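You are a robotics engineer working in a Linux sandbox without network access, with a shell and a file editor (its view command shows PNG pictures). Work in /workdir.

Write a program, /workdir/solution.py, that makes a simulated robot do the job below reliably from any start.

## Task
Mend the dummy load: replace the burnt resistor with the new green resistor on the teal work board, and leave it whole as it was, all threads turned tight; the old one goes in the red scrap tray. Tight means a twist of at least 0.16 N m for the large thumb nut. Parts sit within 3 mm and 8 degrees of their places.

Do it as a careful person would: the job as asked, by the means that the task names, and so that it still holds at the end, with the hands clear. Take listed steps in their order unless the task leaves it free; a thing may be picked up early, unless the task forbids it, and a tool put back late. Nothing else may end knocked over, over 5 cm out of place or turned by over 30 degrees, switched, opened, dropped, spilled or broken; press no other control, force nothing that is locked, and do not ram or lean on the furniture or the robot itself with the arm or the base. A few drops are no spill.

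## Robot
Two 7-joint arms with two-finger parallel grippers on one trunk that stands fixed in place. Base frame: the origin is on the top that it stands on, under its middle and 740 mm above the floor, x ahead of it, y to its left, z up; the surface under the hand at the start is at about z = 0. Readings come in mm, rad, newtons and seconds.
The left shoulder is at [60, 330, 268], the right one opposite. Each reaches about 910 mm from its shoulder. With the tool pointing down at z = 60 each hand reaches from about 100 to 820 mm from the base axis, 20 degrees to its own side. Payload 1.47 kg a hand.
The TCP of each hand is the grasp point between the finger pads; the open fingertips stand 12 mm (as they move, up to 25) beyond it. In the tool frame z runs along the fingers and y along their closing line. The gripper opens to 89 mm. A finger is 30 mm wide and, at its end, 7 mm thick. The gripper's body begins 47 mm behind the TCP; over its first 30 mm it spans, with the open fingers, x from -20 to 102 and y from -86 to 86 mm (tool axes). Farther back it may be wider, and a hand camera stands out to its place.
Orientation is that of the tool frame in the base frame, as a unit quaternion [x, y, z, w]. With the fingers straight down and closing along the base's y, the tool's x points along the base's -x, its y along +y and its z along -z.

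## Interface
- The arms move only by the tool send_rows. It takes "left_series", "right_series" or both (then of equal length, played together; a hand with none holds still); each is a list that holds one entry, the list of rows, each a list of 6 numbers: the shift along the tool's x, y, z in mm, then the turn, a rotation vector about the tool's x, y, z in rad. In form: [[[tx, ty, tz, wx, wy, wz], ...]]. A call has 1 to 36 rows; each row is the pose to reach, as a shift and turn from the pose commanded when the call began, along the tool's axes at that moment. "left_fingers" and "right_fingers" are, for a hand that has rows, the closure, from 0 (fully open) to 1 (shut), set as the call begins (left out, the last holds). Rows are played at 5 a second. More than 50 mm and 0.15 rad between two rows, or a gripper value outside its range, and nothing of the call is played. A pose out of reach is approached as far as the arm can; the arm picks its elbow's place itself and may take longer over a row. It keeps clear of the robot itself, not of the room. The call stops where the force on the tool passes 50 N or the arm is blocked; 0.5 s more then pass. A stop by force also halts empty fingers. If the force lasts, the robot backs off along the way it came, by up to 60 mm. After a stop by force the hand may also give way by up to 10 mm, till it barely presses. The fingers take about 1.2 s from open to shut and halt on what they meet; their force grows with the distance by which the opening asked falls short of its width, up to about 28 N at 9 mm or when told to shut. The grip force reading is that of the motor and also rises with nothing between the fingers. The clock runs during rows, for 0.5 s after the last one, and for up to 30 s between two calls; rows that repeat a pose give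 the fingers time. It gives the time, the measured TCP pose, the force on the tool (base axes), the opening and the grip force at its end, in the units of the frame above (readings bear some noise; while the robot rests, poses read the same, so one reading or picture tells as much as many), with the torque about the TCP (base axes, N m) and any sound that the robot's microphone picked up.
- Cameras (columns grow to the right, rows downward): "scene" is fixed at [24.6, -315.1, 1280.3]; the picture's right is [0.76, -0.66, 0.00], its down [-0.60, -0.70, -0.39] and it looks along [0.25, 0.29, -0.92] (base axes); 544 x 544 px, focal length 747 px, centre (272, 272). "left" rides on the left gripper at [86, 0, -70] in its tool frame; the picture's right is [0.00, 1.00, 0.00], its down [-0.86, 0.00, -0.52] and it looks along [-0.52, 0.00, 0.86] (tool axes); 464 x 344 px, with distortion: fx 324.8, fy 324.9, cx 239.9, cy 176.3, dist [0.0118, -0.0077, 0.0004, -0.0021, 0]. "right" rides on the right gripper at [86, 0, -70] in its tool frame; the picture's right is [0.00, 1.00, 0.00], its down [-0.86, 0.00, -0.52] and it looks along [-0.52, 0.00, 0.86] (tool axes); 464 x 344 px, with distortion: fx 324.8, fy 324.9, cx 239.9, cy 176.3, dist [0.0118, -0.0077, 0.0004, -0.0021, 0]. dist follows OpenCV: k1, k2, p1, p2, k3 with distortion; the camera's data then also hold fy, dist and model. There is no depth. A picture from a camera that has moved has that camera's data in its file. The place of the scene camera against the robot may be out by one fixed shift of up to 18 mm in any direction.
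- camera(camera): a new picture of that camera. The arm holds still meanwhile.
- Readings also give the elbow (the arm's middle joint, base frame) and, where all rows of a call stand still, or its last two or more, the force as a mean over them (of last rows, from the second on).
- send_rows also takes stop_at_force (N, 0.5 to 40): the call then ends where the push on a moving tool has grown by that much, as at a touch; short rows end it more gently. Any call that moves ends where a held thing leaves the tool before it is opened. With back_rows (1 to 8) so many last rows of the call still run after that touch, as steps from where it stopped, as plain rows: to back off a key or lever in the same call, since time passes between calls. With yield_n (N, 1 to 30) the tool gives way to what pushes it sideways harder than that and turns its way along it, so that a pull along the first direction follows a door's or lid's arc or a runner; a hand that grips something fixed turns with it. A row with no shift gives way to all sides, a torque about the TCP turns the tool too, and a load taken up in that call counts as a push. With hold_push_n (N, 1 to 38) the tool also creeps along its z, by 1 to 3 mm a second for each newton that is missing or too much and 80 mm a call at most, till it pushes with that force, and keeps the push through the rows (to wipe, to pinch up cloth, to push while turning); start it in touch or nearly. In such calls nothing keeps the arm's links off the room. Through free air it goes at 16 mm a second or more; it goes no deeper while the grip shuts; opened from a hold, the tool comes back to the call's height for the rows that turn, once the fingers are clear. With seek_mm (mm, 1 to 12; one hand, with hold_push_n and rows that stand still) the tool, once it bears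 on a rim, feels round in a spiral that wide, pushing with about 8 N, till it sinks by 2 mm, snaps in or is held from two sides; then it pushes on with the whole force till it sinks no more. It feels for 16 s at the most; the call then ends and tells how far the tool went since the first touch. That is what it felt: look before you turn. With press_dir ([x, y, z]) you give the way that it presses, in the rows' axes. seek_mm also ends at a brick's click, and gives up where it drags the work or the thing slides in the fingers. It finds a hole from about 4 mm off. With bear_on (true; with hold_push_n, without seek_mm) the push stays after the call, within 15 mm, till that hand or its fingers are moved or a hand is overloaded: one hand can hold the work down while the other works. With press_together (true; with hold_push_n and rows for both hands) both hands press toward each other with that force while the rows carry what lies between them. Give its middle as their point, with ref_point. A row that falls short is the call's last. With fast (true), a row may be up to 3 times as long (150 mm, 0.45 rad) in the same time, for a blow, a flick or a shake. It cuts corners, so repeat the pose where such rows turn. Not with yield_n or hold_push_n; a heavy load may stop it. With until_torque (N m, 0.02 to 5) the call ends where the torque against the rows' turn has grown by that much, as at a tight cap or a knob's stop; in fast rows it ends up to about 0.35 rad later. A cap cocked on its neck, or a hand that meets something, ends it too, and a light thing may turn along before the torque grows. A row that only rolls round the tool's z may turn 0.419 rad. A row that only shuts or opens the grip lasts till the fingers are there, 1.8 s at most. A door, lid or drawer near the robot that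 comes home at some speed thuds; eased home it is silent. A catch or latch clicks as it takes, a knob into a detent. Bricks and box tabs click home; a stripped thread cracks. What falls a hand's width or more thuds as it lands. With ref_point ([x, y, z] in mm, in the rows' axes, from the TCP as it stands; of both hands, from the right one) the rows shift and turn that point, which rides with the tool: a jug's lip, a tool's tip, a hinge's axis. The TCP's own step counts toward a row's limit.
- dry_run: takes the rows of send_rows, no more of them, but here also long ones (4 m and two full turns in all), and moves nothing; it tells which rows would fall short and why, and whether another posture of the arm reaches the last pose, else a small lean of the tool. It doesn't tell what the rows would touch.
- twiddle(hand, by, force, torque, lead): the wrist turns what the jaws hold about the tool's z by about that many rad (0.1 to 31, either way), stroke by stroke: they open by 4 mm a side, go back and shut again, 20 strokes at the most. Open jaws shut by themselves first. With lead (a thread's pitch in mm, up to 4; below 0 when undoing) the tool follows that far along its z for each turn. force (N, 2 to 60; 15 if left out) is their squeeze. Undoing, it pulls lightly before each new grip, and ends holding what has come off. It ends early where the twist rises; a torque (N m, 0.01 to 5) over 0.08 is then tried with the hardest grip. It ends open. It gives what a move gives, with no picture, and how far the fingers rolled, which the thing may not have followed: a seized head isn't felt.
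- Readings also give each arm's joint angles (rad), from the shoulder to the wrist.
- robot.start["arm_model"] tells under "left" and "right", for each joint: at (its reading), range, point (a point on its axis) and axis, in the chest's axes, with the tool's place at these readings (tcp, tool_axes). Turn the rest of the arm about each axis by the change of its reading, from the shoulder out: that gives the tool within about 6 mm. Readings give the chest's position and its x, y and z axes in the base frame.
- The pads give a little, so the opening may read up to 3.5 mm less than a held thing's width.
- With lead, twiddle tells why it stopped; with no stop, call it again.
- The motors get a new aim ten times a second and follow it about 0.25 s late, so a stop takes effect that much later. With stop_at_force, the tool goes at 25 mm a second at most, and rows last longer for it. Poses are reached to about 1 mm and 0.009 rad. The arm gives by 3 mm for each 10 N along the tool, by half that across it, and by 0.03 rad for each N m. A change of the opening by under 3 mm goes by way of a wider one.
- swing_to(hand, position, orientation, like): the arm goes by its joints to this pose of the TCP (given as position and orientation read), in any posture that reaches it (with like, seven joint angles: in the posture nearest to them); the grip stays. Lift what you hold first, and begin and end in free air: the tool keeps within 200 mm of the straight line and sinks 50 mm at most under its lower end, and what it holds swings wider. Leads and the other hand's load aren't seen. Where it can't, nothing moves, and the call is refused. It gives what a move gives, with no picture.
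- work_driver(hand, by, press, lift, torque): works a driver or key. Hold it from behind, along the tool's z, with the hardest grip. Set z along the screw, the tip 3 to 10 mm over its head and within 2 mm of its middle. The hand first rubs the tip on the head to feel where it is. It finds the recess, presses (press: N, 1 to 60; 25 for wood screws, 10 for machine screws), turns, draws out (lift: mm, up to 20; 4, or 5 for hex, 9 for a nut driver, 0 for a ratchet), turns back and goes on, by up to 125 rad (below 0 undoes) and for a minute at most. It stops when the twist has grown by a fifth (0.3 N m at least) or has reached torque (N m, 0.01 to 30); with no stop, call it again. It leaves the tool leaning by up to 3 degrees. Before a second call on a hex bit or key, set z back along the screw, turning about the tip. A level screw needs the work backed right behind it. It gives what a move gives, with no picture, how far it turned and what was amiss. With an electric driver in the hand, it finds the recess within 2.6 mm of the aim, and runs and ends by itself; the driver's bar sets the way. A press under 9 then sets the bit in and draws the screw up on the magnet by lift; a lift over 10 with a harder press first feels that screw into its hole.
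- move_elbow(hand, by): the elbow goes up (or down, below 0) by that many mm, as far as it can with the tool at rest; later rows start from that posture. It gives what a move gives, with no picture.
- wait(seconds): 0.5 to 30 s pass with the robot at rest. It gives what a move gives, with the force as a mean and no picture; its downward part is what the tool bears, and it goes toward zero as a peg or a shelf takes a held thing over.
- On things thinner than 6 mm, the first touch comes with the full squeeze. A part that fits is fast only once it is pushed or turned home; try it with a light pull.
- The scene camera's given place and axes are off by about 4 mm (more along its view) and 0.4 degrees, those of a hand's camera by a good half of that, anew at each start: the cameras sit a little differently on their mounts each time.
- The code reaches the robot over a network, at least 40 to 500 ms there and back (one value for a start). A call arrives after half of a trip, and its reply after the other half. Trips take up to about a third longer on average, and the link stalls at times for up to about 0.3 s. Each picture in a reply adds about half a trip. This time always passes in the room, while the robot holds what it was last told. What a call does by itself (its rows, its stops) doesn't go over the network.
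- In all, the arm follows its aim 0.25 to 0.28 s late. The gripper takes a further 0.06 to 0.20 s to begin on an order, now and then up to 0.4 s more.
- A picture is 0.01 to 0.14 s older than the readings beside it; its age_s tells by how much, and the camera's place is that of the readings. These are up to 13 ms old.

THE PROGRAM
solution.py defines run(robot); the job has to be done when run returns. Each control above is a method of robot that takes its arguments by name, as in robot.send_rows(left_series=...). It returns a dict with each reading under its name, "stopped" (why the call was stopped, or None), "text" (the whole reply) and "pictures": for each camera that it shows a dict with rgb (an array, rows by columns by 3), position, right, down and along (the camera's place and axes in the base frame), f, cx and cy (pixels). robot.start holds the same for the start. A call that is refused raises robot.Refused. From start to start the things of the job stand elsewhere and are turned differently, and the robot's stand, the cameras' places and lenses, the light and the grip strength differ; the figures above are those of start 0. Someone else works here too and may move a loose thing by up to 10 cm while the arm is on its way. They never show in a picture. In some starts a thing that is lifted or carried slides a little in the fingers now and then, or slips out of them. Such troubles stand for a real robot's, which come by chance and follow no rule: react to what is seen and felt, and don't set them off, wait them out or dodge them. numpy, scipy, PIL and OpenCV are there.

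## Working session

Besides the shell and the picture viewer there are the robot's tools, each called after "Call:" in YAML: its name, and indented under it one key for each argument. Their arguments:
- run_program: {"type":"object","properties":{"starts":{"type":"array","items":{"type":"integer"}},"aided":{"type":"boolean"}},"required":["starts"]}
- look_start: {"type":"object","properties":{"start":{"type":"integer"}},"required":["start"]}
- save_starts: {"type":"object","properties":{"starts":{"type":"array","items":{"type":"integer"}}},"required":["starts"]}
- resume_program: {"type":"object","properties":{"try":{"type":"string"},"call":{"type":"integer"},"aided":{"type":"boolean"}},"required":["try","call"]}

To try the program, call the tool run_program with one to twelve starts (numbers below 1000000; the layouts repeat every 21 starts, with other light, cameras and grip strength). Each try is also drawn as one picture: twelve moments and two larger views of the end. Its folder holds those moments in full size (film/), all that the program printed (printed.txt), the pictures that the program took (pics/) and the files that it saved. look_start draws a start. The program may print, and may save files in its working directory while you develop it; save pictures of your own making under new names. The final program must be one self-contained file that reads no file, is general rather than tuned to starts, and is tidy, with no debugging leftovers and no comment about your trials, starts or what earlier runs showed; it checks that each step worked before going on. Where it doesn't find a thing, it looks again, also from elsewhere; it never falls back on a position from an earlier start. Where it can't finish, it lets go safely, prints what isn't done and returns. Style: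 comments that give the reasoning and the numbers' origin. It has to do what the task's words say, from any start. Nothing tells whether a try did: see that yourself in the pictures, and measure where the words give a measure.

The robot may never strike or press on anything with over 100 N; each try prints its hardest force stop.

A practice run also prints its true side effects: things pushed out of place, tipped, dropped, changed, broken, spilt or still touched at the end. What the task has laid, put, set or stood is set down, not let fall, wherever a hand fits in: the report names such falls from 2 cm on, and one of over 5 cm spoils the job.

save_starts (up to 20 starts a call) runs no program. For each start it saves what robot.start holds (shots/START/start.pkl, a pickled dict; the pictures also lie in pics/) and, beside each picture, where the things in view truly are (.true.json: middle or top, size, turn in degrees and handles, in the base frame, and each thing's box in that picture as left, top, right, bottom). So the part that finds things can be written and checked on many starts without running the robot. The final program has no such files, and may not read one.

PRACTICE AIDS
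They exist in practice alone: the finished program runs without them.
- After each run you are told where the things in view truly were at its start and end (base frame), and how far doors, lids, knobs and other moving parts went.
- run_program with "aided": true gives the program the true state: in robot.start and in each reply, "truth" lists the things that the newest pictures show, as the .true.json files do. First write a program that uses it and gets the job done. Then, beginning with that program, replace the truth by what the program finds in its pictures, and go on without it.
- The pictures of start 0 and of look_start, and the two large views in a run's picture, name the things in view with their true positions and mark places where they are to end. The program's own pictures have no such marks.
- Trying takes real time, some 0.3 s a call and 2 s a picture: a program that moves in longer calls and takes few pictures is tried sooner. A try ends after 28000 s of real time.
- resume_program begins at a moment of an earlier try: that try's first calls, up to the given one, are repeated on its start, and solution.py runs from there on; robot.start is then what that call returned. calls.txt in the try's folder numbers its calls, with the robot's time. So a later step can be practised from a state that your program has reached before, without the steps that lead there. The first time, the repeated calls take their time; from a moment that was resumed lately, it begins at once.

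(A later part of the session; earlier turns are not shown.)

Call:
run_program:
  starts: [42,43,44,45,46,47,48,49,50,51,52,53]
  aided: true

```text
start 42: the program ran to its end; ended at 756 s after 425 calls; force stops 0; side effects: none; picture: runs/020_start42/film.png
truly, at the start (base frame, mm): green resistor middle [233.0, -31.0, 41.0], turned -142.0 degrees; vented cover middle [364.0, 86.0, 68.0], turned -90.0 degrees; large thumb nut middle [364.0, 129.0, 110.0], turned -90.0 degrees; large thumb nut middle [364.0, 43.0, 110.0], turned -90.0 degrees; red scrap tray top [439.0, -119.0, 13.0], turned 90.0 degrees; red scrap tray middle [439.0, -119.0, 22.0], turned -90.0 degrees; dummy load base middle [364.0, 78.0, 64.0], turned -90.0 degrees; teal work board middle [374.0, 86.0, 12.0], turned -90.0 degrees; green t-shirt middle [329.0, -368.0, 42.0], its own corners (two of the hem, then the upper outer ends) [[293.0, -247.0, 2.0], [195.0, -401.0, 11.0], [265.0, -426.0, 11.0], [343.0, -314.0, 1.0]], the middle of its top edge [277.0, -473.0, 8.0], 12% lying open; dummy load leaflet middle [661.0, 75.0, 133.0], turned -87.0 degrees; orange t-shirt middle [278.0, 548.0, 51.0], its own corners (two of the hem, then the upper outer ends) [[279.0, 634.0, 1.0], [250.0, 596.0, 2.0], [187.0, 470.0, 1.0], [207.0, 614.0, 1.0]], the middle of its top edge [241.0, 494.0, 77.0], 11% lying open
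truly, at the end (base frame, mm): vented cover middle [365.0, 86.0, 68.0], turned -90.0 degrees; large thumb nut middle [364.0, 130.0, 110.0], turned 38.0 degrees; large thumb nut middle [364.0, 44.0, 110.0], turned 101.0 degrees; burnt resistor middle [439.0, -120.0, 45.0], turned -90.0 degrees; red scrap tray top [439.0, -119.0, 13.0], turned 90.0 degrees; dummy load base middle [364.0, 79.0, 64.0], turned -90.0 degrees; teal work board middle [374.0, 86.0, 12.0], turned -90.0 degrees; red scrap tray middle [439.0, -119.0, 22.0], turned -90.0 degrees; dummy load leaflet middle [661.0, 75.0, 133.0], turned -87.0 degrees
The dummy load is mended, and the burnt resistor is in the scrap tray.
wall 1098 sim 756 pics 58

start 43: the program ran to its end; ended at 924 s after 468 calls; force stops 0; side effects: none; picture: runs/020_start43/film.png
truly, at the start (base frame, mm): green resistor middle [223.0, -65.0, 41.0], turned -83.0 degrees; vented cover middle [364.0, 36.0, 68.0], turned -90.0 degrees; large thumb nut middle [364.0, 79.0, 110.0], turned -90.0 degrees; large thumb nut middle [364.0, -7.0, 110.0], turned -90.0 degrees; red scrap tray top [397.0, -171.0, 13.0], turned -20.0 degrees; dummy load base middle [364.0, 28.0, 64.0], turned -90.0 degrees; teal work board middle [374.0, 36.0, 12.0], turned -90.0 degrees; dummy load leaflet middle [664.0, 28.0, 133.0], turned -91.0 degrees; red scrap tray middle [397.0, -171.0, 22.0], turned 160.0 degrees; green t-shirt middle [329.0, -418.0, 42.0], its own corners (two of the hem, then the upper outer ends) [[293.0, -297.0, 2.0], [195.0, -451.0, 11.0], [265.0, -476.0, 11.0], [343.0, -364.0, 1.0]], the middle of its top edge [277.0, -523.0, 8.0], 12% lying open
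truly, at the end (base frame, mm): vented cover middle [365.0, 35.0, 68.0], turned -90.0 degrees; large thumb nut middle [364.0, 79.0, 110.0], turned 97.0 degrees; large thumb nut middle [364.0, -7.0, 110.0], turned -33.0 degrees; burnt resistor middle [395.0, -171.0, 45.0], turned -20.0 degrees; red scrap tray top [397.0, -171.0, 13.0], turned -20.0 degrees; dummy load base middle [364.0, 28.0, 64.0], turned -90.0 degrees; teal work board middle [374.0, 36.0, 12.0], turned -90.0 degrees; red scrap tray middle [397.0, -171.0, 22.0], turned 160.0 degrees; dummy load leaflet middle [664.0, 28.0, 133.0], turned -91.0 degrees
The new resistor: the fingers could not get round it. Trying again.
The dummy load is mended, and the burnt resistor is in the scrap tray.
wall 1217 sim 924 pics 67

start 44: the program ran to its end; ended at 1140 s after 596 calls; force stops 0; side effects: none; picture: runs/020_start44/film.png
truly, at the start (base frame, mm): green resistor middle [271.0, 153.0, 41.0], turned -107.0 degrees; vented cover middle [364.0, 136.0, 68.0], turned -90.0 degrees; large thumb nut middle [364.0, 179.0, 110.0], turned -90.0 degrees; large thumb nut middle [364.0, 93.0, 110.0], turned -90.0 degrees; red scrap tray top [397.0, -49.0, 13.0], turned 100.0 degrees; red scrap tray middle [397.0, -49.0, 22.0], turned -80.0 degrees; folded blue t-shirt middle [582.0, 587.0, 29.0], turned -89.0 degrees; dummy load base middle [364.0, 128.0, 64.0], turned -90.0 degrees; folded blue t-shirt middle [588.0, 594.0, 10.0], turned -91.0 degrees; teal work board middle [374.0, 136.0, 12.0], turned -90.0 degrees; orange t-shirt middle [278.0, 598.0, 51.0], its own corners (two of the hem, then the upper outer ends) [[279.0, 684.0, 1.0], [250.0, 646.0, 2.0], [187.0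, 520.0, 1.0], [207.0, 664.0, 1.0]], the middle of its top edge [241.0, 544.0, 77.0], 11% lying open; dummy load leaflet middle [652.0, 113.0, 133.0], turned -90.0 degrees; green t-shirt middle [329.0, -318.0, 42.0], its own corners (two of the hem, then the upper outer ends) [[293.0, -197.0, 2.0], [195.0, -351.0, 11.0], [265.0, -376.0, 11.0], [343.0, -264.0, 1.0]], the middle of its top edge [277.0, -423.0, 8.0], 12% lying open
truly, at the end (base frame, mm): vented cover middle [365.0, 136.0, 68.0], turned -90.0 degrees; large thumb nut middle [364.0, 180.0, 110.0], turned 85.0 degrees; large thumb nut middle [364.0, 94.0, 110.0], turned -9.0 degrees; burnt resistor middle [398.0, -50.0, 45.0], turned -81.0 degrees; red scrap tray top [397.0, -49.0, 13.0], turned 100.0 degrees; dummy load base middle [364.0, 129.0, 64.0], turned -90.0 degrees; teal work board middle [374.0, 136.0, 12.0], turned -90.0 degrees; red scrap tray middle [397.0, -49.0, 22.0], turned -80.0 degrees; dummy load leaflet middle [652.0, 113.0, 133.0], turned -90.0 degrees
The cover: it slipped out of the fingers. Trying again.
The new resistor: it slipped out of the fingers. Trying again.
The new resistor: it has to be stood up first. Trying again.
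The new resistor: the fingers could not get round it. Trying again.
The new resistor: it has to be stood up first. Trying again.
The new resistor: it has to be stood up first. Trying again.
The dummy load is mended, and the burnt resistor is in the scrap tray.
wall 1470 sim 1140 pics 93

start 45: the program ran to its end; ended at 722 s after 427 calls; force stops 0; side effects: none; picture: runs/020_start45/film.png
truly, at the start (base frame, mm): green resistor middle [404.0, 270.0, 41.0], turned -74.0 degrees; vented cover middle [364.0, 136.0, 68.0], turned -90.0 degrees; large thumb nut middle [364.0, 179.0, 110.0], turned -90.0 degrees; large thumb nut middle [364.0, 93.0, 110.0], turned -90.0 degrees; red scrap tray top [401.0, -61.0, 13.0], turned -33.0 degrees; red scrap tray middle [401.0, -61.0, 22.0], turned 147.0 degrees; dummy load base middle [364.0, 128.0, 64.0], turned -90.0 degrees; teal work board middle [374.0, 136.0, 12.0], turned -90.0 degrees; folded blue t-shirt middle [582.0, 587.0, 29.0], turned -89.0 degrees; orange t-shirt middle [278.0, 598.0, 51.0], its own corners (two of the hem, then the upper outer ends) [[279.0, 684.0, 1.0], [250.0, 646.0, 2.0], [187.0, 520.0, 1.0], [207.0, 664.0, 1.0]], the middle of its top edge [241.0, 544.0, 77.0], 11% lying open; folded blue t-shirt middle [588.0, 594.0, 10.0], turned -91.0 degrees; dummy load leaflet middle [654.0, 119.0, 133.0], turned -92.0 degrees; green t-shirt middle [329.0, -318.0, 42.0], its own corners (two of the hem, then the upper outer ends) [[293.0, -197.0, 2.0], [195.0, -351.0, 11.0], [265.0, -376.0, 11.0], [343.0, -264.0, 1.0]], the middle of its top edge [277.0, -423.0, 8.0], 12% lying open
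truly, at the end (base frame, mm): vented cover middle [364.0, 136.0, 68.0], turned -90.0 degrees; large thumb nut middle [364.0, 179.0, 110.0], turned 82.0 degrees; large thumb nut middle [364.0, 93.0, 110.0], turned -8.0 degrees; burnt resistor middle [400.0, -61.0, 45.0], turned -33.0 degrees; red scrap tray top [401.0, -61.0, 13.0], turned -33.0 degrees; dummy load base middle [364.0, 128.0, 64.0], turned -90.0 degrees; teal work board middle [374.0, 136.0, 12.0], turned -90.0 degrees; red scrap tray middle [401.0, -61.0, 22.0], turned 147.0 degrees; dummy load leaflet middle [654.0, 119.0, 133.0], turned -92.0 degrees
The dummy load is mended, and the burnt resistor is in the scrap tray.
wall 1066 sim 722 pics 58

start 46: the program ran to its end; ended at 796 s after 448 calls; force stops 0; side effects: none; picture: runs/020_start46/film.png
truly, at the start (base frame, mm): green resistor middle [263.0, 20.0, 41.0], turned 32.0 degrees; vented cover middle [364.0, 36.0, 68.0], turned -90.0 degrees; large thumb nut middle [364.0, 79.0, 110.0], turned -90.0 degrees; large thumb nut middle [364.0, -7.0, 110.0], turned -90.0 degrees; red scrap tray top [219.0, -124.0, 13.0], turned -1.0 degrees; dummy load base middle [364.0, 28.0, 64.0], turned -90.0 degrees; teal work board middle [374.0, 36.0, 12.0], turned -90.0 degrees; dummy load leaflet middle [655.0, 46.0, 133.0], turned -89.0 degrees; red scrap tray middle [219.0, -124.0, 22.0], turned 179.0 degrees; green t-shirt middle [329.0, -418.0, 42.0], its own corners (two of the hem, then the upper outer ends) [[293.0, -297.0, 2.0], [195.0, -451.0, 11.0], [265.0, -476.0, 11.0], [343.0, -364.0, 1.0]], the middle of its top edge [277.0, -523.0, 8.0], 12% lying open; orange t-shirt middle [278.0, 498.0, 51.0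], its own corners (two of the hem, then the upper outer ends) [[279.0, 584.0, 1.0], [250.0, 546.0, 2.0], [187.0, 420.0, 1.0], [207.0, 564.0, 1.0]], the middle of its top edge [241.0, 444.0, 77.0], 11% lying open; folded blue t-shirt middle [582.0, 487.0, 29.0], turned -89.0 degrees
truly, at the end (base frame, mm): vented cover middle [364.0, 36.0, 68.0], turned -90.0 degrees; large thumb nut middle [364.0, 79.0, 110.0], turned 4.0 degrees; large thumb nut middle [364.0, -7.0, 110.0], turned 60.0 degrees; burnt resistor middle [218.0, -124.0, 45.0], turned 0.0 degrees; red scrap tray top [219.0, -124.0, 13.0], turned -1.0 degrees; dummy load base middle [364.0, 28.0, 64.0], turned -90.0 degrees; teal work board middle [374.0, 36.0, 12.0], turned -90.0 degrees; red scrap tray middle [219.0, -124.0, 22.0], turned 179.0 degrees; dummy load leaflet middle [655.0, 46.0, 133.0], turned -89.0 degrees
The cover: it slipped out of the fingers. Trying again.
The dummy load is mended, and the burnt resistor is in the scrap tray.
wall 1088 sim 796 pics 64

start 47: the program ran to its end; ended at 780 s after 419 calls; force stops 0; side effects: none; picture: runs/020_start47/film.png
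truly, at the start (base frame, mm): green resistor middle [236.0, -196.0, 41.0], turned 123.0 degrees; vented cover middle [364.0, 36.0, 68.0], turned -90.0 degrees; large thumb nut middle [364.0, 79.0, 110.0], turned -90.0 degrees; large thumb nut middle [364.0, -7.0, 110.0], turned -90.0 degrees; red scrap tray top [241.0, 8.0, 13.0], turned -161.0 degrees; dummy load base middle [364.0, 28.0, 64.0], turned -90.0 degrees; teal work board middle [374.0, 36.0, 12.0], turned -90.0 degrees; red scrap tray middle [241.0, 8.0, 22.0], turned 19.0 degrees; dummy load leaflet middle [654.0, 77.0, 133.0], turned -88.0 degrees; green t-shirt middle [329.0, -418.0, 42.0], its own corners (two of the hem, then the upper outer ends) [[293.0, -297.0, 2.0], [195.0, -451.0, 11.0], [265.0, -476.0, 11.0], [343.0, -364.0, 1.0]], the middle of its top edge [277.0, -523.0, 8.0], 12% lying open
truly, at the end (base frame, mm): vented cover middle [365.0, 36.0, 68.0], turned -90.0 degrees; large thumb nut middle [364.0, 79.0, 110.0], turned 8.0 degrees; large thumb nut middle [364.0, -7.0, 110.0], turned -30.0 degrees; burnt resistor middle [241.0, 9.0, 45.0], turned 19.0 degrees; red scrap tray top [241.0, 8.0, 13.0], turned -161.0 degrees; dummy load base middle [364.0, 28.0, 64.0], turned -90.0 degrees; teal work board middle [374.0, 36.0, 12.0], turned -90.0 degrees; red scrap tray middle [241.0, 8.0, 22.0], turned 19.0 degrees; dummy load leaflet middle [654.0, 77.0, 133.0], turned -88.0 degrees
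The dummy load is mended, and the burnt resistor is in the scrap tray.
wall 1063 sim 780 pics 57

start 48: the program ran to its end; ended at 877 s after 463 calls; force stops 0; side effects: none; picture: runs/020_start48/film.png
truly, at the start (base frame, mm): green resistor middle [328.0, -224.0, 41.0], turned -135.0 degrees; vented cover middle [364.0, 36.0, 68.0], turned -90.0 degrees; large thumb nut middle [364.0, 79.0, 110.0], turned -90.0 degrees; large thumb nut middle [364.0, -7.0, 110.0], turned -90.0 degrees; red scrap tray top [439.0, -169.0, 13.0], turned 90.0 degrees; red scrap tray middle [439.0, -169.0, 22.0], turned -90.0 degrees; dummy load base middle [364.0, 28.0, 64.0], turned -90.0 degrees; teal work board middle [374.0, 36.0, 12.0], turned -90.0 degrees; green t-shirt middle [329.0, -418.0, 42.0], its own corners (two of the hem, then the upper outer ends) [[293.0, -297.0, 2.0], [195.0, -451.0, 11.0], [265.0, -476.0, 11.0], [343.0, -364.0, 1.0]], the middle of its top edge [277.0, -523.0, 8.0], 12% lying open; dummy load leaflet middle [663.0, 51.0, 133.0], turned -90.0 degrees
truly, at the end (base frame, mm): vented cover middle [365.0, 36.0, 68.0], turned -90.0 degrees; large thumb nut middle [364.0, 79.0, 110.0], turned -4.0 degrees; large thumb nut middle [365.0, -7.0, 110.0], turned 62.0 degrees; burnt resistor middle [440.0, -170.0, 45.0], turned -90.0 degrees; red scrap tray top [439.0, -169.0, 13.0], turned 90.0 degrees; dummy load base middle [365.0, 28.0, 64.0], turned -90.0 degrees; teal work board middle [374.0, 36.0, 12.0], turned -90.0 degrees; red scrap tray middle [439.0, -169.0, 22.0], turned -90.0 degrees; dummy load leaflet middle [663.0, 51.0, 133.0], turned -90.0 degrees
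The cover: it slipped out of the fingers. Trying again.
The first nut: it slipped out of the fingers. Trying again.
The dummy load is mended, and the burnt resistor is in the scrap tray.
wall 1201 sim 877 pics 63

start 49: the program ran to its end; ended at 818 s after 437 calls; force stops 0; side effects: none; picture: runs/020_start49/film.png
truly, at the start (base frame, mm): green resistor middle [447.0, -40.0, 41.0], turned -38.0 degrees; vented cover middle [364.0, -14.0, 68.0], turned -90.0 degrees; large thumb nut middle [364.0, 29.0, 110.0], turned -90.0 degrees; large thumb nut middle [364.0, -57.0, 110.0], turned -90.0 degrees; red scrap tray top [217.0, -215.0, 13.0], turned -120.0 degrees; dummy load base middle [364.0, -22.0, 64.0], turned -90.0 degrees; teal work board middle [374.0, -14.0, 12.0], turned -90.0 degrees; red scrap tray middle [217.0, -215.0, 22.0], turned 60.0 degrees; green t-shirt middle [329.0, -468.0, 42.0], its own corners (two of the hem, then the upper outer ends) [[293.0, -347.0, 2.0], [195.0, -501.0, 11.0], [265.0, -526.0, 11.0], [343.0, -414.0, 1.0]], the middle of its top edge [277.0, -573.0, 8.0], 12% lying open; dummy load leaflet middle [662.0, -4.0, 133.0], turned -91.0 degrees
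truly, at the end (base frame, mm): vented cover middle [365.0, -14.0, 68.0], turned -90.0 degrees; large thumb nut middle [365.0, 29.0, 110.0], turned -31.0 degrees; large thumb nut middle [364.0, -57.0, 110.0], turned -25.0 degrees; dummy load base middle [365.0, -22.0, 64.0], turned -90.0 degrees; teal work board middle [374.0, -14.0, 12.0], turned -90.0 degrees; red scrap tray middle [217.0, -215.0, 22.0], turned 60.0 degrees; dummy load leaflet middle [662.0, -4.0, 133.0], turned -91.0 degrees
The dummy load is mended, and the burnt resistor is in the scrap tray.
wall 1121 sim 818 pics 58

start 50: the program ran to its end; ended at 836 s after 422 calls; force stops 0; side effects: none; picture: runs/020_start50/film.png
truly, at the start (base frame, mm): green resistor middle [275.0, 130.0, 41.0], turned 28.0 degrees; vented cover middle [364.0, 36.0, 68.0], turned -90.0 degrees; large thumb nut middle [364.0, 79.0, 110.0], turned -90.0 degrees; large thumb nut middle [364.0, -7.0, 110.0], turned -90.0 degrees; red scrap tray top [221.0, -134.0, 13.0], turned 38.0 degrees; dummy load base middle [364.0, 28.0, 64.0], turned -90.0 degrees; teal work board middle [374.0, 36.0, 12.0], turned -90.0 degrees; dummy load leaflet middle [651.0, 6.0, 133.0], turned -90.0 degrees; red scrap tray middle [221.0, -134.0, 22.0], turned -142.0 degrees; folded blue t-shirt middle [583.0, 487.0, 29.0], turned -89.0 degrees
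truly, at the end (base frame, mm): vented cover middle [364.0, 37.0, 68.0], turned -90.0 degrees; large thumb nut middle [364.0, 79.0, 110.0], turned -4.0 degrees; large thumb nut middle [364.0, -7.0, 110.0], turned -30.0 degrees; burnt resistor middle [222.0, -133.0, 45.0], turned -142.0 degrees; red scrap tray top [221.0, -134.0, 13.0], turned 38.0 degrees; dummy load base middle [364.0, 28.0, 64.0], turned -90.0 degrees; teal work board middle [374.0, 36.0, 12.0], turned -90.0 degrees; red scrap tray middle [221.0, -134.0, 22.0], turned -142.0 degrees; dummy load leaflet middle [651.0, 6.0, 133.0], turned -90.0 degrees
The dummy load is mended, and the burnt resistor is in the scrap tray.
wall 1142 sim 836 pics 57

start 51: the program ran to its end; ended at 800 s after 438 calls; force stops 0; side effects: none; picture: runs/020_start51/film.png
truly, at the start (base frame, mm): green resistor middle [433.0, 95.0, 41.0], turned -176.0 degrees; vented cover middle [364.0, 36.0, 68.0], turned -90.0 degrees; large thumb nut middle [364.0, 79.0, 110.0], turned -90.0 degrees; large thumb nut middle [364.0, -7.0, 110.0], turned -90.0 degrees; red scrap tray top [229.0, -161.0, 13.0], turned 101.0 degrees; red scrap tray middle [229.0, -161.0, 22.0], turned -79.0 degrees; dummy load base middle [364.0, 28.0, 64.0], turned -90.0 degrees; teal work board middle [374.0, 36.0, 12.0], turned -90.0 degrees; green t-shirt middle [328.0, -418.0, 42.0], its own corners (two of the hem, then the upper outer ends) [[292.0, -297.0, 2.0], [195.0, -451.0, 11.0], [265.0, -476.0, 11.0], [342.0, -365.0, 1.0]], the middle of its top edge [277.0, -523.0, 8.0], 12% lying open; orange t-shirt middle [278.0, 498.0, 51.0], its own corners (two of the hem, then the upper outer ends) [[279.0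, 584.0, 1.0], [250.0, 546.0, 2.0], [187.0, 420.0, 1.0], [208.0, 564.0, 1.0]], the middle of its top edge [241.0, 444.0, 77.0], 11% lying open; dummy load leaflet middle [666.0, 56.0, 133.0], turned -89.0 degrees
truly, at the end (base frame, mm): vented cover middle [364.0, 36.0, 68.0], turned -90.0 degrees; large thumb nut middle [364.0, 79.0, 110.0], turned -8.0 degrees; large thumb nut middle [364.0, -7.0, 110.0], turned -31.0 degrees; burnt resistor middle [231.0, -160.0, 45.0], turned -78.0 degrees; red scrap tray top [229.0, -161.0, 13.0], turned 101.0 degrees; dummy load base middle [364.0, 28.0, 64.0], turned -90.0 degrees; teal work board middle [374.0, 36.0, 12.0], turned -90.0 degrees; red scrap tray middle [229.0, -161.0, 22.0], turned -79.0 degrees; dummy load leaflet middle [666.0, 56.0, 133.0], turned -89.0 degrees
The cover: it slipped out of the fingers. Trying again.
The dummy load is mended, and the burnt resistor is in the scrap tray.
wall 1104 sim 800 pics 61

start 52: the program ran to its end; ended at 794 s after 426 calls; force stops 0; side effects: none; picture: runs/020_start52/film.png
truly, at the start (base frame, mm): green resistor middle [224.0, 97.0, 41.0], turned 153.0 degrees; vented cover middle [314.0, 36.0, 68.0], turned -90.0 degrees; large thumb nut middle [314.0, 79.0, 110.0], turned -90.0 degrees; large thumb nut middle [314.0, -7.0, 110.0], turned -90.0 degrees; red scrap tray top [223.0, -205.0, 13.0], turned 166.0 degrees; red scrap tray middle [223.0, -205.0, 22.0], turned -14.0 degrees; dummy load base middle [314.0, 28.0, 64.0], turned -90.0 degrees; dummy load leaflet middle [608.0, 31.0, 133.0], turned -92.0 degrees; teal work board middle [324.0, 36.0, 12.0], turned -90.0 degrees; green t-shirt middle [279.0, -418.0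, 42.0], its own corners (two of the hem, then the upper outer ends) [[243.0, -297.0, 2.0], [145.0, -451.0, 11.0], [215.0, -476.0, 11.0], [293.0, -364.0, 1.0]], the middle of its top edge [227.0, -523.0, 8.0], 12% lying open; folded blue t-shirt middle [532.0, 487.0, 29.0], turned -89.0 degrees; orange t-shirt middle [228.0, 498.0, 51.0], its own corners (two of the hem, then the upper outer ends) [[229.0, 584.0, 1.0], [200.0, 546.0, 2.0], [137.0, 420.0, 1.0], [157.0, 564.0, 1.0]], the middle of its top edge [191.0, 444.0, 77.0], 11% lying open; folded blue t-shirt middle [538.0, 494.0, 10.0], turned -91.0 degrees
truly, at the end (base frame, mm): vented cover middle [315.0, 35.0, 68.0], turned -90.0 degrees; large thumb nut middle [314.0, 79.0, 110.0], turned -79.0 degrees; large thumb nut middle [314.0, -7.0, 110.0], turned -29.0 degrees; burnt resistor middle [224.0, -206.0, 45.0], turned -14.0 degrees; red scrap tray top [223.0, -205.0, 13.0], turned 166.0 degrees; dummy load base middle [314.0, 28.0, 64.0], turned -90.0 degrees; teal work board middle [324.0, 36.0, 12.0], turned -90.0 degrees; red scrap tray middle [223.0, -205.0, 22.0], turned -14.0 degrees; dummy load leaflet middle [608.0, 31.0, 133.0], turned -92.0 degrees
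The dummy load is mended, and the burnt resistor is in the scrap tray.
wall 1095 sim 794 pics 57

start 53: the program ran to its end; ended at 1087 s after 644 calls; force stops 0; side effects: none; picture: runs/020_start53/film.png
truly, at the start (base frame, mm): green resistor middle [351.0, 163.0, 41.0], turned 104.0 degrees; vented cover middle [314.0, 36.0, 68.0], turned -90.0 degrees; large thumb nut middle [314.0, 79.0, 110.0], turned -90.0 degrees; large thumb nut middle [314.0, -7.0, 110.0], turned -90.0 degrees; red scrap tray top [326.0, -180.0, 13.0], turned -157.0 degrees; dummy load base middle [314.0, 28.0, 64.0], turned -90.0 degrees; teal work board middle [324.0, 36.0, 12.0], turned -90.0 degrees; dummy load leaflet middle [612.0, 73.0, 133.0], turned -90.0 degrees; red scrap tray middle [326.0, -180.0, 22.0], turned 23.0 degrees; green t-shirt middle [278.0, -418.0, 42.0], its own corners (two of the hem, then the upper outer ends) [[242.0, -297.0, 2.0], [145.0, -451.0, 11.0], [215.0, -476.0, 11.0], [292.0, -365.0, 1.0]], the middle of its top edge [227.0, -523.0, 8.0], 12% lying open
truly, at the end (base frame, mm): vented cover middle [315.0, 35.0, 68.0], turned -90.0 degrees; large thumb nut middle [314.0, 79.0, 110.0], turned 55.0 degrees; large thumb nut middle [314.0, -7.0, 110.0], turned 127.0 degrees; burnt resistor middle [330.0, -178.0, 23.0], turned -66.0 degrees; red scrap tray top [326.0, -180.0, 13.0], turned -157.0 degrees; dummy load base middle [314.0, 28.0, 64.0], turned -90.0 degrees; teal work board middle [324.0, 36.0, 12.0], turned -90.0 degrees; red scrap tray middle [326.0, -180.0, 22.0], turned 23.0 degrees; dummy load leaflet middle [612.0, 73.0, 133.0], turned -90.0 degrees
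The second nut: it slipped out of the fingers. Trying again.
The second nut: stopped in row 1 (left hand): the held thing left the tool; the commanded pose is now the measured one. Trying again.
The second nut: it has to be stood up first. Trying again.
The second nut: it has to be stood up first. Trying again.
The second nut: it has to be stood up first. Trying again.
The burnt resistor: it slipped out of the fingers. Trying again.
The first nut: it slipped out of the fingers. Trying again.
The first nut: it has to be stood up first. Trying again.
The first nut: it slipped out of the fingers. Trying again.
The first nut: stopped in row 1 (left hand): the held thing left the tool; the commanded pose is now the measured one. Trying again.
The dummy load is mended, and the burnt resistor is in the scrap tray.
wall 1526 sim 1087 pics 94
```

```bash
cd /workdir; ls; wc -l src/*; cat build.sh; cat src/a_head.py
```

```text
build.sh
pics
runs
shots
solution.py
src
src_v1
src_v2
src_v3
start0
tmp
   86 src/a_head.py
  460 src/b_vision.py
  217 src/c_arm.py
  489 src/d_bench.py
  342 src/e_job.py
   47 src/x_drop.py
    9 src/x_dry.py
   34 src/x_reach.py
   73 src/z_dev.py
 1757 total
#!/bin/bash
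# build.sh [extra files in src]
cd /workdir/src; cat a_head.py b_vision.py c_arm.py d_bench.py e_job.py "$@" > ../solution.py; python3 -c "
import ast;ast.parse(open('/workdir/solution.py').read())" && wc -l ../solution.py
"""Mend the dummy load: swap its burnt resistor for the new one and close it up again.

The left arm does the work, guided by its own camera; the right one is parked.
    1. Survey the board, and calibrate the hand camera on the load's two thumb nuts.
    2. Undo both nuts, lift off the cover, and lay them on free spots of the board.
    3. Tell the burnt resistor by its colour, pull it, and stand it in the scrap tray.
    4. Plug in the new one, put the cover back, run both nuts down and tighten them.
Things get moved and grips can slip, so every part is looked at again until the fingers shut on
it, is measured in the hand before it is put anywhere, and is sought anew if it is lost.

Units are mm, rad, N and N m; places are in the base frame. Sizes and heights were measured on
the parts; where the parts stand is always taken from the pictures.
"""
import contextlib
import functools
import itertools
from collections import namedtuple

import cv2
import numpy as np
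from scipy.optimize import least_squares
from scipy.spatial.transform import Rotation

UP = np.array([0.0, 0.0, 1.0])

# Heights above the table top.
BOARD_TOP = 9.0
TRAY_FLOOR = 13.0
BASE_TOP = 33.0       # the load's black base: resistors and cover stand on it
SOCKET_RIM = 45.0
COVER_TOP = 103.0
STUD_TIP = 119.0

# The load's plan: offsets along its length from its middle.
BASE_SIZE = (180.0, 76.0)
PLUG = 16.0           # stands out at one end
STUDS = (-43.0, 43.0)
SOCKETS = (-62.0, -24.0, 24.0, 62.0)
THREAD_LENGTH = 6.0   # a nut rises this far before it comes off, by 1 mm a turn
PITCH = 1.0

# A part's middle, and its axis (round parts) or its long direction (oblong ones).
Pose = namedtuple("Pose", "centre axis")


class Setback(Exception):
    """A part did not get where it should; another go may do it."""


class Trouble(Exception):
    """A step cannot be finished."""


def turn(vector):
    return Rotation.from_rotvec(vector).as_matrix()


def unit(vector):
    return vector / np.maximum(np.linalg.norm(vector, axis=-1, keepdims=True), 1e-9)


def heading(vector):
    return np.arctan2(vector[1], vector[0])


def tilt_of(axis):
    return np.arccos(np.clip(axis[2], -1, 1))


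def level(angle):
    """The level unit vector of that heading."""
    return np.array([np.cos(angle), np.sin(angle), 0.0])


def at_height(point, z):
    return np.array([point[0], point[1], z], float)


def gap(a, b):
    """Distance as seen from above."""
    return np.linalg.norm(np.asarray(a)[..., :2] - np.asarray(b)[..., :2], axis=-1)


def wrap(angle):
    return (angle + np.pi) % (2 * np.pi) - np.pi
```

```bash
cd /workdir; cat src/b_vision.py
```

```text
# ---------------------------------------------------------------------------------------------
# Pictures
# ---------------------------------------------------------------------------------------------

def tints(rgb):
    """log(R/G), log(B/G) and log G of each pixel. Light and colour cast only shift these."""
    log = np.log(cv2.GaussianBlur(np.asarray(rgb, np.float32), (0, 0), 1.0) + 4)
    return np.dstack([log[..., 0] - log[..., 1], log[..., 2] - log[..., 1], log[..., 1]])


def teal(tint):
    """The board under any light: about (-0.37, 0); green cloth has far less blue."""
    return (tint[..., 0] < -0.2) & (np.abs(tint[..., 1]) < 0.17)


# Tests on the tints less the board's own. In these terms the table reads (0.41, -0.11), bare metal
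# and the black base (0.35, 0), brass (0.59, -0.83), the tray (1.1, -0.07), and a good resistor
# (-0.4, -0.3), or a third of that in deep shade. Brass pales in glare, so its bound slants; that
# keeps out tan. The burnt resistor has brown caps (0.46, -0.14), orange rings and a grey middle.
COLOURS = {
    "board": lambda r, b, light: (np.abs(r) < 0.14) & (np.abs(b) < 0.1),
    "table": lambda r, b, light: (np.abs(r - 0.41) < 0.08) & (np.abs(b + 0.12) < 0.06) & (light > -0.3),
    "brass": lambda r, b, light: (r > 0.2) & (b < -0.3) & (b < 0.3 - 1.4 * r),
    "green": lambda r, b, light: (r < 0.05) & (r + 2 * b < -0.22),
    "red": lambda r, b, light: (r > 0.75) & (b > -0.3),
    "silver": lambda r, b, light: (np.abs(r - 0.35) < 0.1) & (np.abs(b) < 0.055) & (light > -0.45),
    "black": lambda r, b, light: (np.abs(r - 0.36) < 0.08) & (np.abs(b) < 0.07) & (light < -0.2),
    "brown": lambda r, b, light: (r - b > 0.46) & (r < 0.78) & (b > -0.33),
    "burnt": lambda r, b, light: (r > 0.2) & (r + b / 2 < 0.72) & (np.abs(b + 0.2) < 0.25) & (light < 0.2),
}


def opened(mask, thinnest):
    """The mask without strands under that many pixels."""
    kernel = cv2.getStructuringElement(cv2.MORPH_ELLIPSE, (thinnest, thinnest))
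    return cv2.morphologyEx(mask.astype(np.uint8), cv2.MORPH_OPEN, kernel)


def depth_in(mask):
    """How many pixels each one lies inside the mask."""
    return cv2.distanceTransform(mask.astype(np.uint8), cv2.DIST_L2, 5)


class View:
    """A picture with the place and the axes (columns right, down, along) of its camera."""

    def __init__(self, picture, eye, axes, board_tint=None):
        self.eye, self.axes = eye, axes
        self.focal = np.array([picture["f"], picture.get("fy", picture["f"])], float)
        self.middle = np.array([picture["cx"], picture["cy"]], float)
        self.dist = np.array(picture.get("dist", np.zeros(5)), float)
        rgb = np.asarray(picture["rgb"])
        self.size = np.array(rgb.shape[1::-1])
        self.lab = cv2.GaussianBlur(cv2.cvtColor(rgb.astype(np.float32) / 255, cv2.COLOR_RGB2Lab), (0, 0), 0.7)
        self.tint = tints(rgb)
        self.board_tint = board_tint
        self.masks = {}

    def project(self, points):
        local = (np.asarray(points, float) - self.eye) @ self.axes
        x, y = np.moveaxis(local[..., :2] / np.maximum(local[..., 2:], 1), -1, 0)
        k1, k2, p1, p2, k3 = self.dist
        r2 = x * x + y * y
        near = r2 < 1.5  # the lens model only holds inside the picture
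        radial = k1 * r2 + k2 * r2 ** 2 + k3 * r2 ** 3
        dx = x * radial + 2 * p1 * x * y + p2 * (r2 + 2 * x * x)
        dy = y * radial + 2 * p2 * x * y + p1 * (r2 + 2 * y * y)
        return np.stack([x + near * dx, y + near * dy], -1) * self.focal + self.middle

    def on_level(self, pixels, z):
        """Where the rays of these pixels meet the level z."""
        pixels = np.asarray(pixels, float)
        flat = ((pixels - self.middle) / self.focal).reshape(-1, 1, 2)
        flat = cv2.undistortPoints(flat, np.eye(3), self.dist)[:, 0]
        rays = np.c_[flat, np.ones(len(flat))] @ self.axes.T
        return (self.eye + rays * (z - self.eye[2]) / rays[:, 2:]).reshape(pixels.shape[:-1] + (3,))

    def shows(self, pixels, margin=2):
        return np.all((pixels >= margin) & (pixels <= self.size - 1 - margin), axis=-1)

    def mask(self, colour):
        if colour not in self.masks:
            mask = COLOURS[colour](*np.moveaxis(self.tint - self.board_tint, -1, 0))
            if colour == "burnt":
                # Its middle looks like the base and the fingers, and so counts only between brown
                # ends: where a disc of 22 mm radius, which just spans that gap, cannot get.
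                radius = 22 * self.focal[0] * max(-self.axes[2, 2], 0.5) / (self.eye[2] - 20)
                ends = opened(mask & self.mask("brown"), 5)
                mask &= depth_in(depth_in(ends == 0) < radius) > radius - 2
            self.masks[colour] = mask
        return self.masks[colour]

    def has(self, colour, points):
        """Which of these points are in the picture and show that colour."""
        pixels = self.project(points)
        column, row = np.moveaxis(np.clip(np.rint(pixels), 0, self.size - 1).astype(int), -1, 0)
        return self.mask(colour)[row, column] & self.shows(pixels)

    def blobs(self, colour, thinnest):
        """Outlines of the patches of a colour."""
        mask = opened(self.mask(colour), thinnest)
        outlines, _ = cv2.findContours(mask, cv2.RETR_EXTERNAL, cv2.CHAIN_APPROX_SIMPLE)
        return [outline for outline in outlines if cv2.contourArea(outline) > 25]

    def patch(self, kind, pose):
        """The pixels that would show the part's colour, were it at that pose."""
        patch = np.zeros(self.size[::-1], np.uint8)
        for value, corners in kind.layers(self.eye, pose):
            hull = cv2.convexHull(np.rint(np.clip(self.project(corners), -2000, 2000) * 16).astype(np.int32))
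            cv2.fillConvexPoly(patch, hull, value, shift=4)
        return patch

    def match(self, kind, pose):
        """0 to 1: how well the part's colour fills its outline at that pose, and ends there."""
        body = self.patch(kind, pose)
        area = np.count_nonzero(body)
        if area < 25:
            return 0.0
        rim = 2 * int(0.15 * np.sqrt(area) + 1) + 1
        mask = self.mask(kind.colour)
        inside = np.count_nonzero(mask & (body > 0))
        around = np.count_nonzero(mask & (cv2.dilate(body, np.ones((rim, rim), np.uint8)) > body))
        return inside / (area + around)

    def edges(self, points, tangents, reach):
        """For each point of an outline the colour edge within `reach` pixels across it.

        Returns the edges' pixels, the directions searched, and weights from the contrast.
        """
        pixels = self.project(points)
        along = unit(self.project(points + 0.1 * tangents) - pixels)
        across = along[:, ::-1] * [1, -1]
        steps = np.arange(-reach - 1, reach + 1.01, 0.5)
        profile = 0
        for side in (-1, 0, 1):
            where = (pixels + side * along)[:, None] + steps[:, None] * across[:, None]
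            profile = profile + cv2.remap(self.lab, where.astype(np.float32), None, cv2.INTER_LINEAR,
                                          borderMode=cv2.BORDER_REPLICATE) / 3
        slope = np.linalg.norm(profile[:, 2:] - profile[:, :-2], axis=-1)
        before, here, after, steps = slope[:, :-2], slope[:, 1:-1], slope[:, 2:], steps[2:-2]
        peak = (here >= before) & (here > after)
        best = np.arange(len(peak)), np.argmax(peak * np.sqrt(here) * np.exp(-0.5 * (steps / reach) ** 2), 1)
        a, b, c = before[best], here[best], after[best]
        offset = steps[best[1]] + 0.25 * np.clip((a - c) / np.minimum(a - 2 * b + c, -1e-6), -2, 2)
        # Grain alone makes slopes of about 1 Lab unit a pixel; from 5 on an edge is certain.
        weight = np.clip((b - 1) / 4, 0, 1) * peak[best] * self.shows(pixels, reach / 2 + 2)
        return pixels + offset[:, None] * across, across, weight


def centroid(shape):
    moments = cv2.moments(shape)
    return np.array([moments["m10"], moments["m01"]]) / max(moments["m00"], 1e-9)


def fit(view, outline, pose, shift, tilt=(0, 0, 0), frame=np.eye(3), reaches=(8, 6, 4, 3, 2, 2)):
    """Move a pose until outline(eye, pose) lies on the picture's edges.

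    shift (mm) and tilt (degrees) say how far it may be off along and about the axes of `frame`.
    Returns the pose and the share of the outline that found an edge within a pixel.
    """
    slack = np.r_[shift, np.radians(tilt)]
    free = np.diag(slack)[:, slack > 0]

    def posed(x):
        change = free @ x
        return Pose(pose.centre + frame @ change[:3], turn(frame @ change[3:]) @ pose.axis)

    def drawn(x):
        points, tangents = zip(*outline(view.eye, posed(x)))
        return np.vstack(points), np.vstack(tangents)

    x = np.zeros(free.shape[1])
    for reach in reaches:
        points, tangents = drawn(x)
        edge, across, weight = view.edges(points, tangents, reach)
        miss = np.sum((view.project(points) - edge) * across, 1)
        moved = [np.sum((view.project(drawn(x + 1e-3 * e)[0]) - edge) * across, 1) for e in np.eye(len(x))]
        jacobian = (np.array(moved) - miss).T / 1e-3
        step = np.zeros(len(x))
        for _ in range(8):  # Gauss-Newton, with less and less weight on edges that disagree
            trust = weight / (1 + ((miss + jacobian @ step) / (reach / 4)) ** 2)
            step = np.linalg.solve(jacobian.T @ (trust[:, None] * jacobian) + np.eye(len(x)),
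                                   -jacobian.T @ (trust * miss) - x)
        x = x + step
    seen = view.shows(edge) & tangents.any(1)
    return posed(x), np.sum(seen & (weight > 0.3) & (np.abs(miss + jacobian @ step) < 1)) / max(seen.sum(), 1)


# ---------------------------------------------------------------------------------------------
# Shapes. An outline is a list of (points, tangents); a hidden point has no tangent.
# ---------------------------------------------------------------------------------------------

def segment(a, b, count):
    return a + (np.arange(count)[:, None] + 0.5) / count * (b - a), np.tile(unit(b - a), (count, 1))


def arc(centre, axis, toward, radius, count, spread=np.pi):
    """The part of a circle that lies within `spread` of the direction `toward`."""
    u = toward + [1e-6, 2e-6, 3e-6]
    u = unit(u - axis * (u @ axis))
    v = np.cross(axis, u)
    angle = (2 * (np.arange(count)[:, None] + 0.5) / count - 1) * spread
    return centre + radius * (np.cos(angle) * u + np.sin(angle) * v), np.cos(angle) * v - np.sin(angle) * u


def rectangle(pose, size):
    across = unit(np.cross(UP, pose.axis))
    return np.array([pose.centre + a * size[0] / 2 * pose.axis + b * size[1] / 2 * across
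                     for a, b in ((1, 1), (-1, 1), (-1, -1), (1, -1))])


def sides(pose, size):
    corners = rectangle(pose, size)
    return [segment(corners[i - 1], corners[i], int(size[1 - i % 2] / 5)) for i in range(4)]


class Round:
    """A cylinder whose middle `band` mm are coloured."""

    thinnest = 3
    reversible = True  # it looks the same from both ends
    # Tilts in degrees: at which it rests, at which it tips from one rest to the next, and which
    # it may also show when it leans on something.
    RESTS, TIPS, LEANS = (0, 90), (8,), (30, 60)

    def __init__(self, colour, radius, length, band=None):
        self.colour, self.radius, self.length = colour, radius, length
        self.band = band or length
        self.stand = self.height(UP)

    def upright(self, axis):
        return (abs(axis[2]) if self.reversible else axis[2]) > np.cos(0.2)

    def settled(self, axis):
        """Its axis after it has been let go at this one, on a level floor."""
        if self.reversible and axis[2] < 0:
            return -self.settled(-axis)
        rest = np.radians(self.RESTS[np.searchsorted(self.TIPS, np.degrees(tilt_of(axis)))])
        return np.sin(rest) * level(heading(axis)) + np.cos(rest) * UP

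    def height(self, axis):
        """Of its middle over what it rests on."""
        return self.radius * np.hypot(axis[0], axis[1]) + self.length / 2 * abs(axis[2])

    def plan(self, axis):
        """Its length and width as seen from above."""
        return self.length * np.hypot(axis[0], axis[1]) + 2 * self.radius * abs(axis[2]), 2 * self.radius

    def rests(self, long_way):
        """Its axis in each way that it may rest, given the long way of its patch."""
        return [turn(np.radians(tilt) * level(heading(long_way) + eighth * np.pi / 4)) @ UP
                for tilt in self.RESTS + self.LEANS for eighth in range(8 if tilt % 180 else 1)]

    def layers(self, eye, pose):
        """The coloured band, and the nearer end cap that hides some of it."""
        axis = pose.axis if (eye - pose.centre) @ pose.axis > 0 else -pose.axis
        ring = arc(pose.centre, axis, np.ones(3), self.radius, 20)[0]
        far, near, end = (ring + offset / 2 * axis for offset in (-self.band, self.band, self.length))
        layers = [(1, np.vstack([far, near]))]
        return layers + [(0, np.vstack([near, end]))] if self.band < self.length else layers

    def outline(self, eye, pose):
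        toward = eye - pose.centre
        axis = pose.axis if toward @ pose.axis > 0 else -pose.axis
        aside = toward - axis * (toward @ axis)
        spread = np.arccos(min(0.99, self.radius / np.linalg.norm(aside + 1e-6)))  # of the side in view
        near, far = pose.centre + axis * self.length / 2, pose.centre - axis * self.length / 2
        lines = [arc(near, axis, aside, self.radius, 36), arc(far, axis, aside, self.radius, 14, spread)]
        for sign in (-1, 1):
            flank = turn(sign * spread * axis) @ unit(aside) * self.radius
            lines.append(segment(far + flank, near + flank, max(2, int(self.length / 5))))
            if self.band < self.length:
                lines.append(arc(pose.centre + sign * self.band / 2 * axis, axis, aside, self.radius, 14, spread))
        return lines


class Nut(Round):
    """A knurled disc, by which it is seen and held, with a narrow collar below it."""

    reversible = False
    RESTS, TIPS, LEANS = (0, 47, 90, 180), (38, 75, 112), ()  # at 47 it rests on disc and collar
    BORE = 3.65
    COLLAR = Round("brass", radius=8.0, length=4.8)
    COLLAR_DROP = 7.0  # from the disc's middle to the collar's

    def height(self, axis):
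        return max(super().height(axis), self.COLLAR.height(axis) + self.COLLAR_DROP * axis[2])

    def collar(self, pose):
        return Pose(pose.centre - self.COLLAR_DROP * pose.axis, pose.axis)

    def layers(self, eye, pose):
        return super().layers(eye, pose) + self.COLLAR.layers(eye, self.collar(pose))

    def outline(self, eye, pose):
        centre, axis = pose
        from_above = (eye - centre) @ axis > 0
        mouth = centre + axis * (self.length / 2 if from_above else -self.stand)
        lines = super().outline(eye, pose) + [arc(mouth, axis, eye - centre, self.BORE, 16)]
        underside = centre - axis * self.length / 2
        for points, tangents in self.COLLAR.outline(eye, self.collar(pose)):
            rays = eye - points
            crossing = points + rays * ((underside - points) @ axis / (rays @ axis))[:, None]
            behind_disc = from_above & (np.linalg.norm(crossing - underside, axis=1) < self.radius + 1)
            lines.append((points, tangents * ~behind_disc[:, None]))
        return lines


class Oblong:
    """A box whose top, and whose sides down to `depth`, are coloured. The pose is its top's."""

    thinnest = 9
    reversible = True

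    def __init__(self, colour, size, stand, depth=0.0, holes=()):
        self.colour, self.size, self.stand, self.depth, self.holes = colour, size, stand, depth, holes

    def upright(self, axis):
        return True

    def settled(self, axis):
        return level(heading(axis))

    def height(self, axis):
        return self.stand

    def plan(self, axis):
        return self.size

    def rests(self, long_way):
        return [long_way]

    def layers(self, eye, pose):
        top = rectangle(pose, self.size)
        return [(1, np.vstack([top, top - self.depth * UP]))]

    def outline(self, eye, pose):
        normal = np.cross(pose.axis, unit(np.cross(UP, pose.axis)))
        holes = [arc(pose.centre + offset * pose.axis, normal, pose.axis, 3.75, 16) for offset in self.holes]
        return sides(pose, self.size) + holes


class OpenLoad(Oblong):
    """The black base, known best by its four brass sockets and the caps above them."""

    def circles(self, pose, offset):
        centre = pose.centre + offset * pose.axis
        return [arc(at_height(centre, SOCKET_RIM), UP, pose.axis, 13.5, 24),
                arc(centre + RESISTOR.length * UP, UP, pose.axis, RESISTOR.radius, 24)]

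    def layers(self, eye, pose):
        hidden = [(0, np.vstack([points for points, _ in self.circles(pose, offset)])) for offset in SOCKETS]
        return super().layers(eye, pose) + hidden

    def outline(self, eye, pose):
        return [circle for offset in SOCKETS for circle in self.circles(pose, offset)]


NUT = Nut("brass", radius=12.5, length=9.2)
RESISTOR = Round("green", radius=9.3, length=64.0, band=46.0)
BURNT = Round("burnt", radius=9.3, length=64.0)
COVER = Oblong("silver", size=(164.0, 46.0), stand=70.0, holes=STUDS)  # its sides only mirror the board
TRAY = Oblong("red", size=(110.0, 84.0), stand=26.0, depth=26.0)
SHUT_LOAD = Oblong("silver", COVER.size, stand=COVER_TOP - BOARD_TOP)
OPEN_LOAD = OpenLoad("black", BASE_SIZE, stand=BASE_TOP - BOARD_TOP, depth=BASE_TOP - BOARD_TOP)


def sightings(view, kind, floors, may_rest=lambda place, floor: True):
    """Poses that would explain the patches of the kind's colour, the best match first.

    Each patch is tried on each of the floors (heights), in each way that the part can rest.
    """
    found = []
    for blob in view.blobs(kind.colour, kind.thinnest):
        for floor in floors:
            plan = view.on_level(blob[:, 0], floor + kind.stand)[:, :2].astype(np.float32)
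            _, (length, width), angle = cv2.minAreaRect(plan)
            for axis in kind.rests(level(np.radians(angle + 90 * (width > length)))):
                seen = view.on_level(centroid(blob), floor + kind.height(axis))
                pose = Pose(seen, axis)
                if not may_rest(seen, floor):
                    continue
                # A patch's centroid is not the part's middle, least of all at the picture's
                # edge: shift the pose until its own patch has the centroid that is seen.
                for _ in range(6):
                    patch = view.patch(kind, pose)
                    if not 0.3 < cv2.contourArea(blob) / max(np.count_nonzero(patch), 1) < 1.8:
                        break
                    pose = Pose(pose.centre + seen - view.on_level(centroid(patch), seen[2]), axis)
                else:
                    found.append((view.match(kind, pose), pose))
    return [pose for match, pose in sorted(found, key=lambda entry: -entry[0]) if match > 0.45]


class Chart:
    """The board and what stands on and round it, as heights on a grid."""

    CELL = 4.0
    # Heights assumed for unknown things: on the board, beside it (cloth), and behind it (a leaflet).
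    ON, BESIDE, BEHIND = 30.0, 90.0, 270.0

    def __init__(self, views, middle):
        self.corner = at_height(middle - [340, 460, 0], BOARD_TOP)
        rows, columns = np.mgrid[:171, :231]
        points = self.corner + self.CELL * np.dstack([rows, columns, 0 * rows])
        board, table = (np.any([view.has(colour, points) for view in views], 0) for colour in ("board", "table"))
        kernel = np.ones((5, 5), np.uint8)  # thinner strips are edges and shadows
        outlines, _ = cv2.findContours(cv2.morphologyEx(board.astype(np.uint8), cv2.MORPH_OPEN, kernel),
                                       cv2.RETR_EXTERNAL, cv2.CHAIN_APPROX_SIMPLE)
        if not outlines:
            raise Trouble("the teal board is not in sight")
        hull = cv2.convexHull(max(outlines, key=cv2.contourArea))
        self.board = cv2.fillConvexPoly(np.zeros(board.shape, np.uint8), hull, 1) > 0
        self.middle = points[self.board].mean(0)
        self.places = points[::3, ::3][self.board[::3, ::3]] * [1, 1, 0]
        # Things round the board are taken to rise from their outlines by 3 in 1. The leaflet behind
        # it is too like the table in colour to be outlined, so a slope is assumed all along there.
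        around = cv2.morphologyEx((~table & ~self.board).astype(np.uint8), cv2.MORPH_OPEN, kernel)
        inward = self.CELL * depth_in(around)
        behind = points[..., 0] - points[self.board][:, 0].max() - 10
        self.clutter = np.where(self.board, self.ON * ~board, self.slope(inward, self.BESIDE))
        self.backdrop = self.slope(behind, self.BEHIND)

    @staticmethod
    def slope(run, top):
        return np.clip(45 * np.ceil(3 * run / 45), 0, top)  # few distinct heights keep room() quick

    def cell(self, points):
        index = np.rint((np.asarray(points)[..., :2] - self.corner[:2]) / self.CELL).astype(int)
        return tuple(np.moveaxis(np.clip(index, 0, np.array(self.board.shape) - 1), -1, 0))

    def area(self, pose, size):
        corners = np.array(self.cell(rectangle(pose, size))[::-1], np.int32).T.copy()
        return cv2.fillConvexPoly(np.zeros(self.board.shape, np.uint8), corners, 1) > 0

    def explain(self, pose, size):
        """A known thing, and the strip of board or table that it hides, is no clutter."""
        self.clutter[self.area(pose, np.add(size, 30))] = 0
        self.clutter[self.area(pose, np.add(size, 80)) & ~self.board] = 0

    def room(self, blocks):
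        """A function that tells how far points are sideways from anything higher (below 0: in it).

        blocks: known things as (pose, size, top); later ones are drawn over earlier ones.
        The table counts as 1 mm high, so that points below that have to stay on the board.
        """
        heights = 1.0 * ~self.board
        for pose, size, top in blocks:
            heights[self.area(pose, size)] = top
        heights = np.max([heights, self.clutter, self.backdrop], 0)
        tops = np.unique(heights)
        distances = [depth_in(heights <= top) - depth_in(heights > top) for top in tops]
        distances = np.clip(distances, -50, 50) * self.CELL

        def least(points):
            layer = np.searchsorted(tops[1:], points[..., 2])
            return distances[(layer, *self.cell(points))].min(-1)

        return least
```

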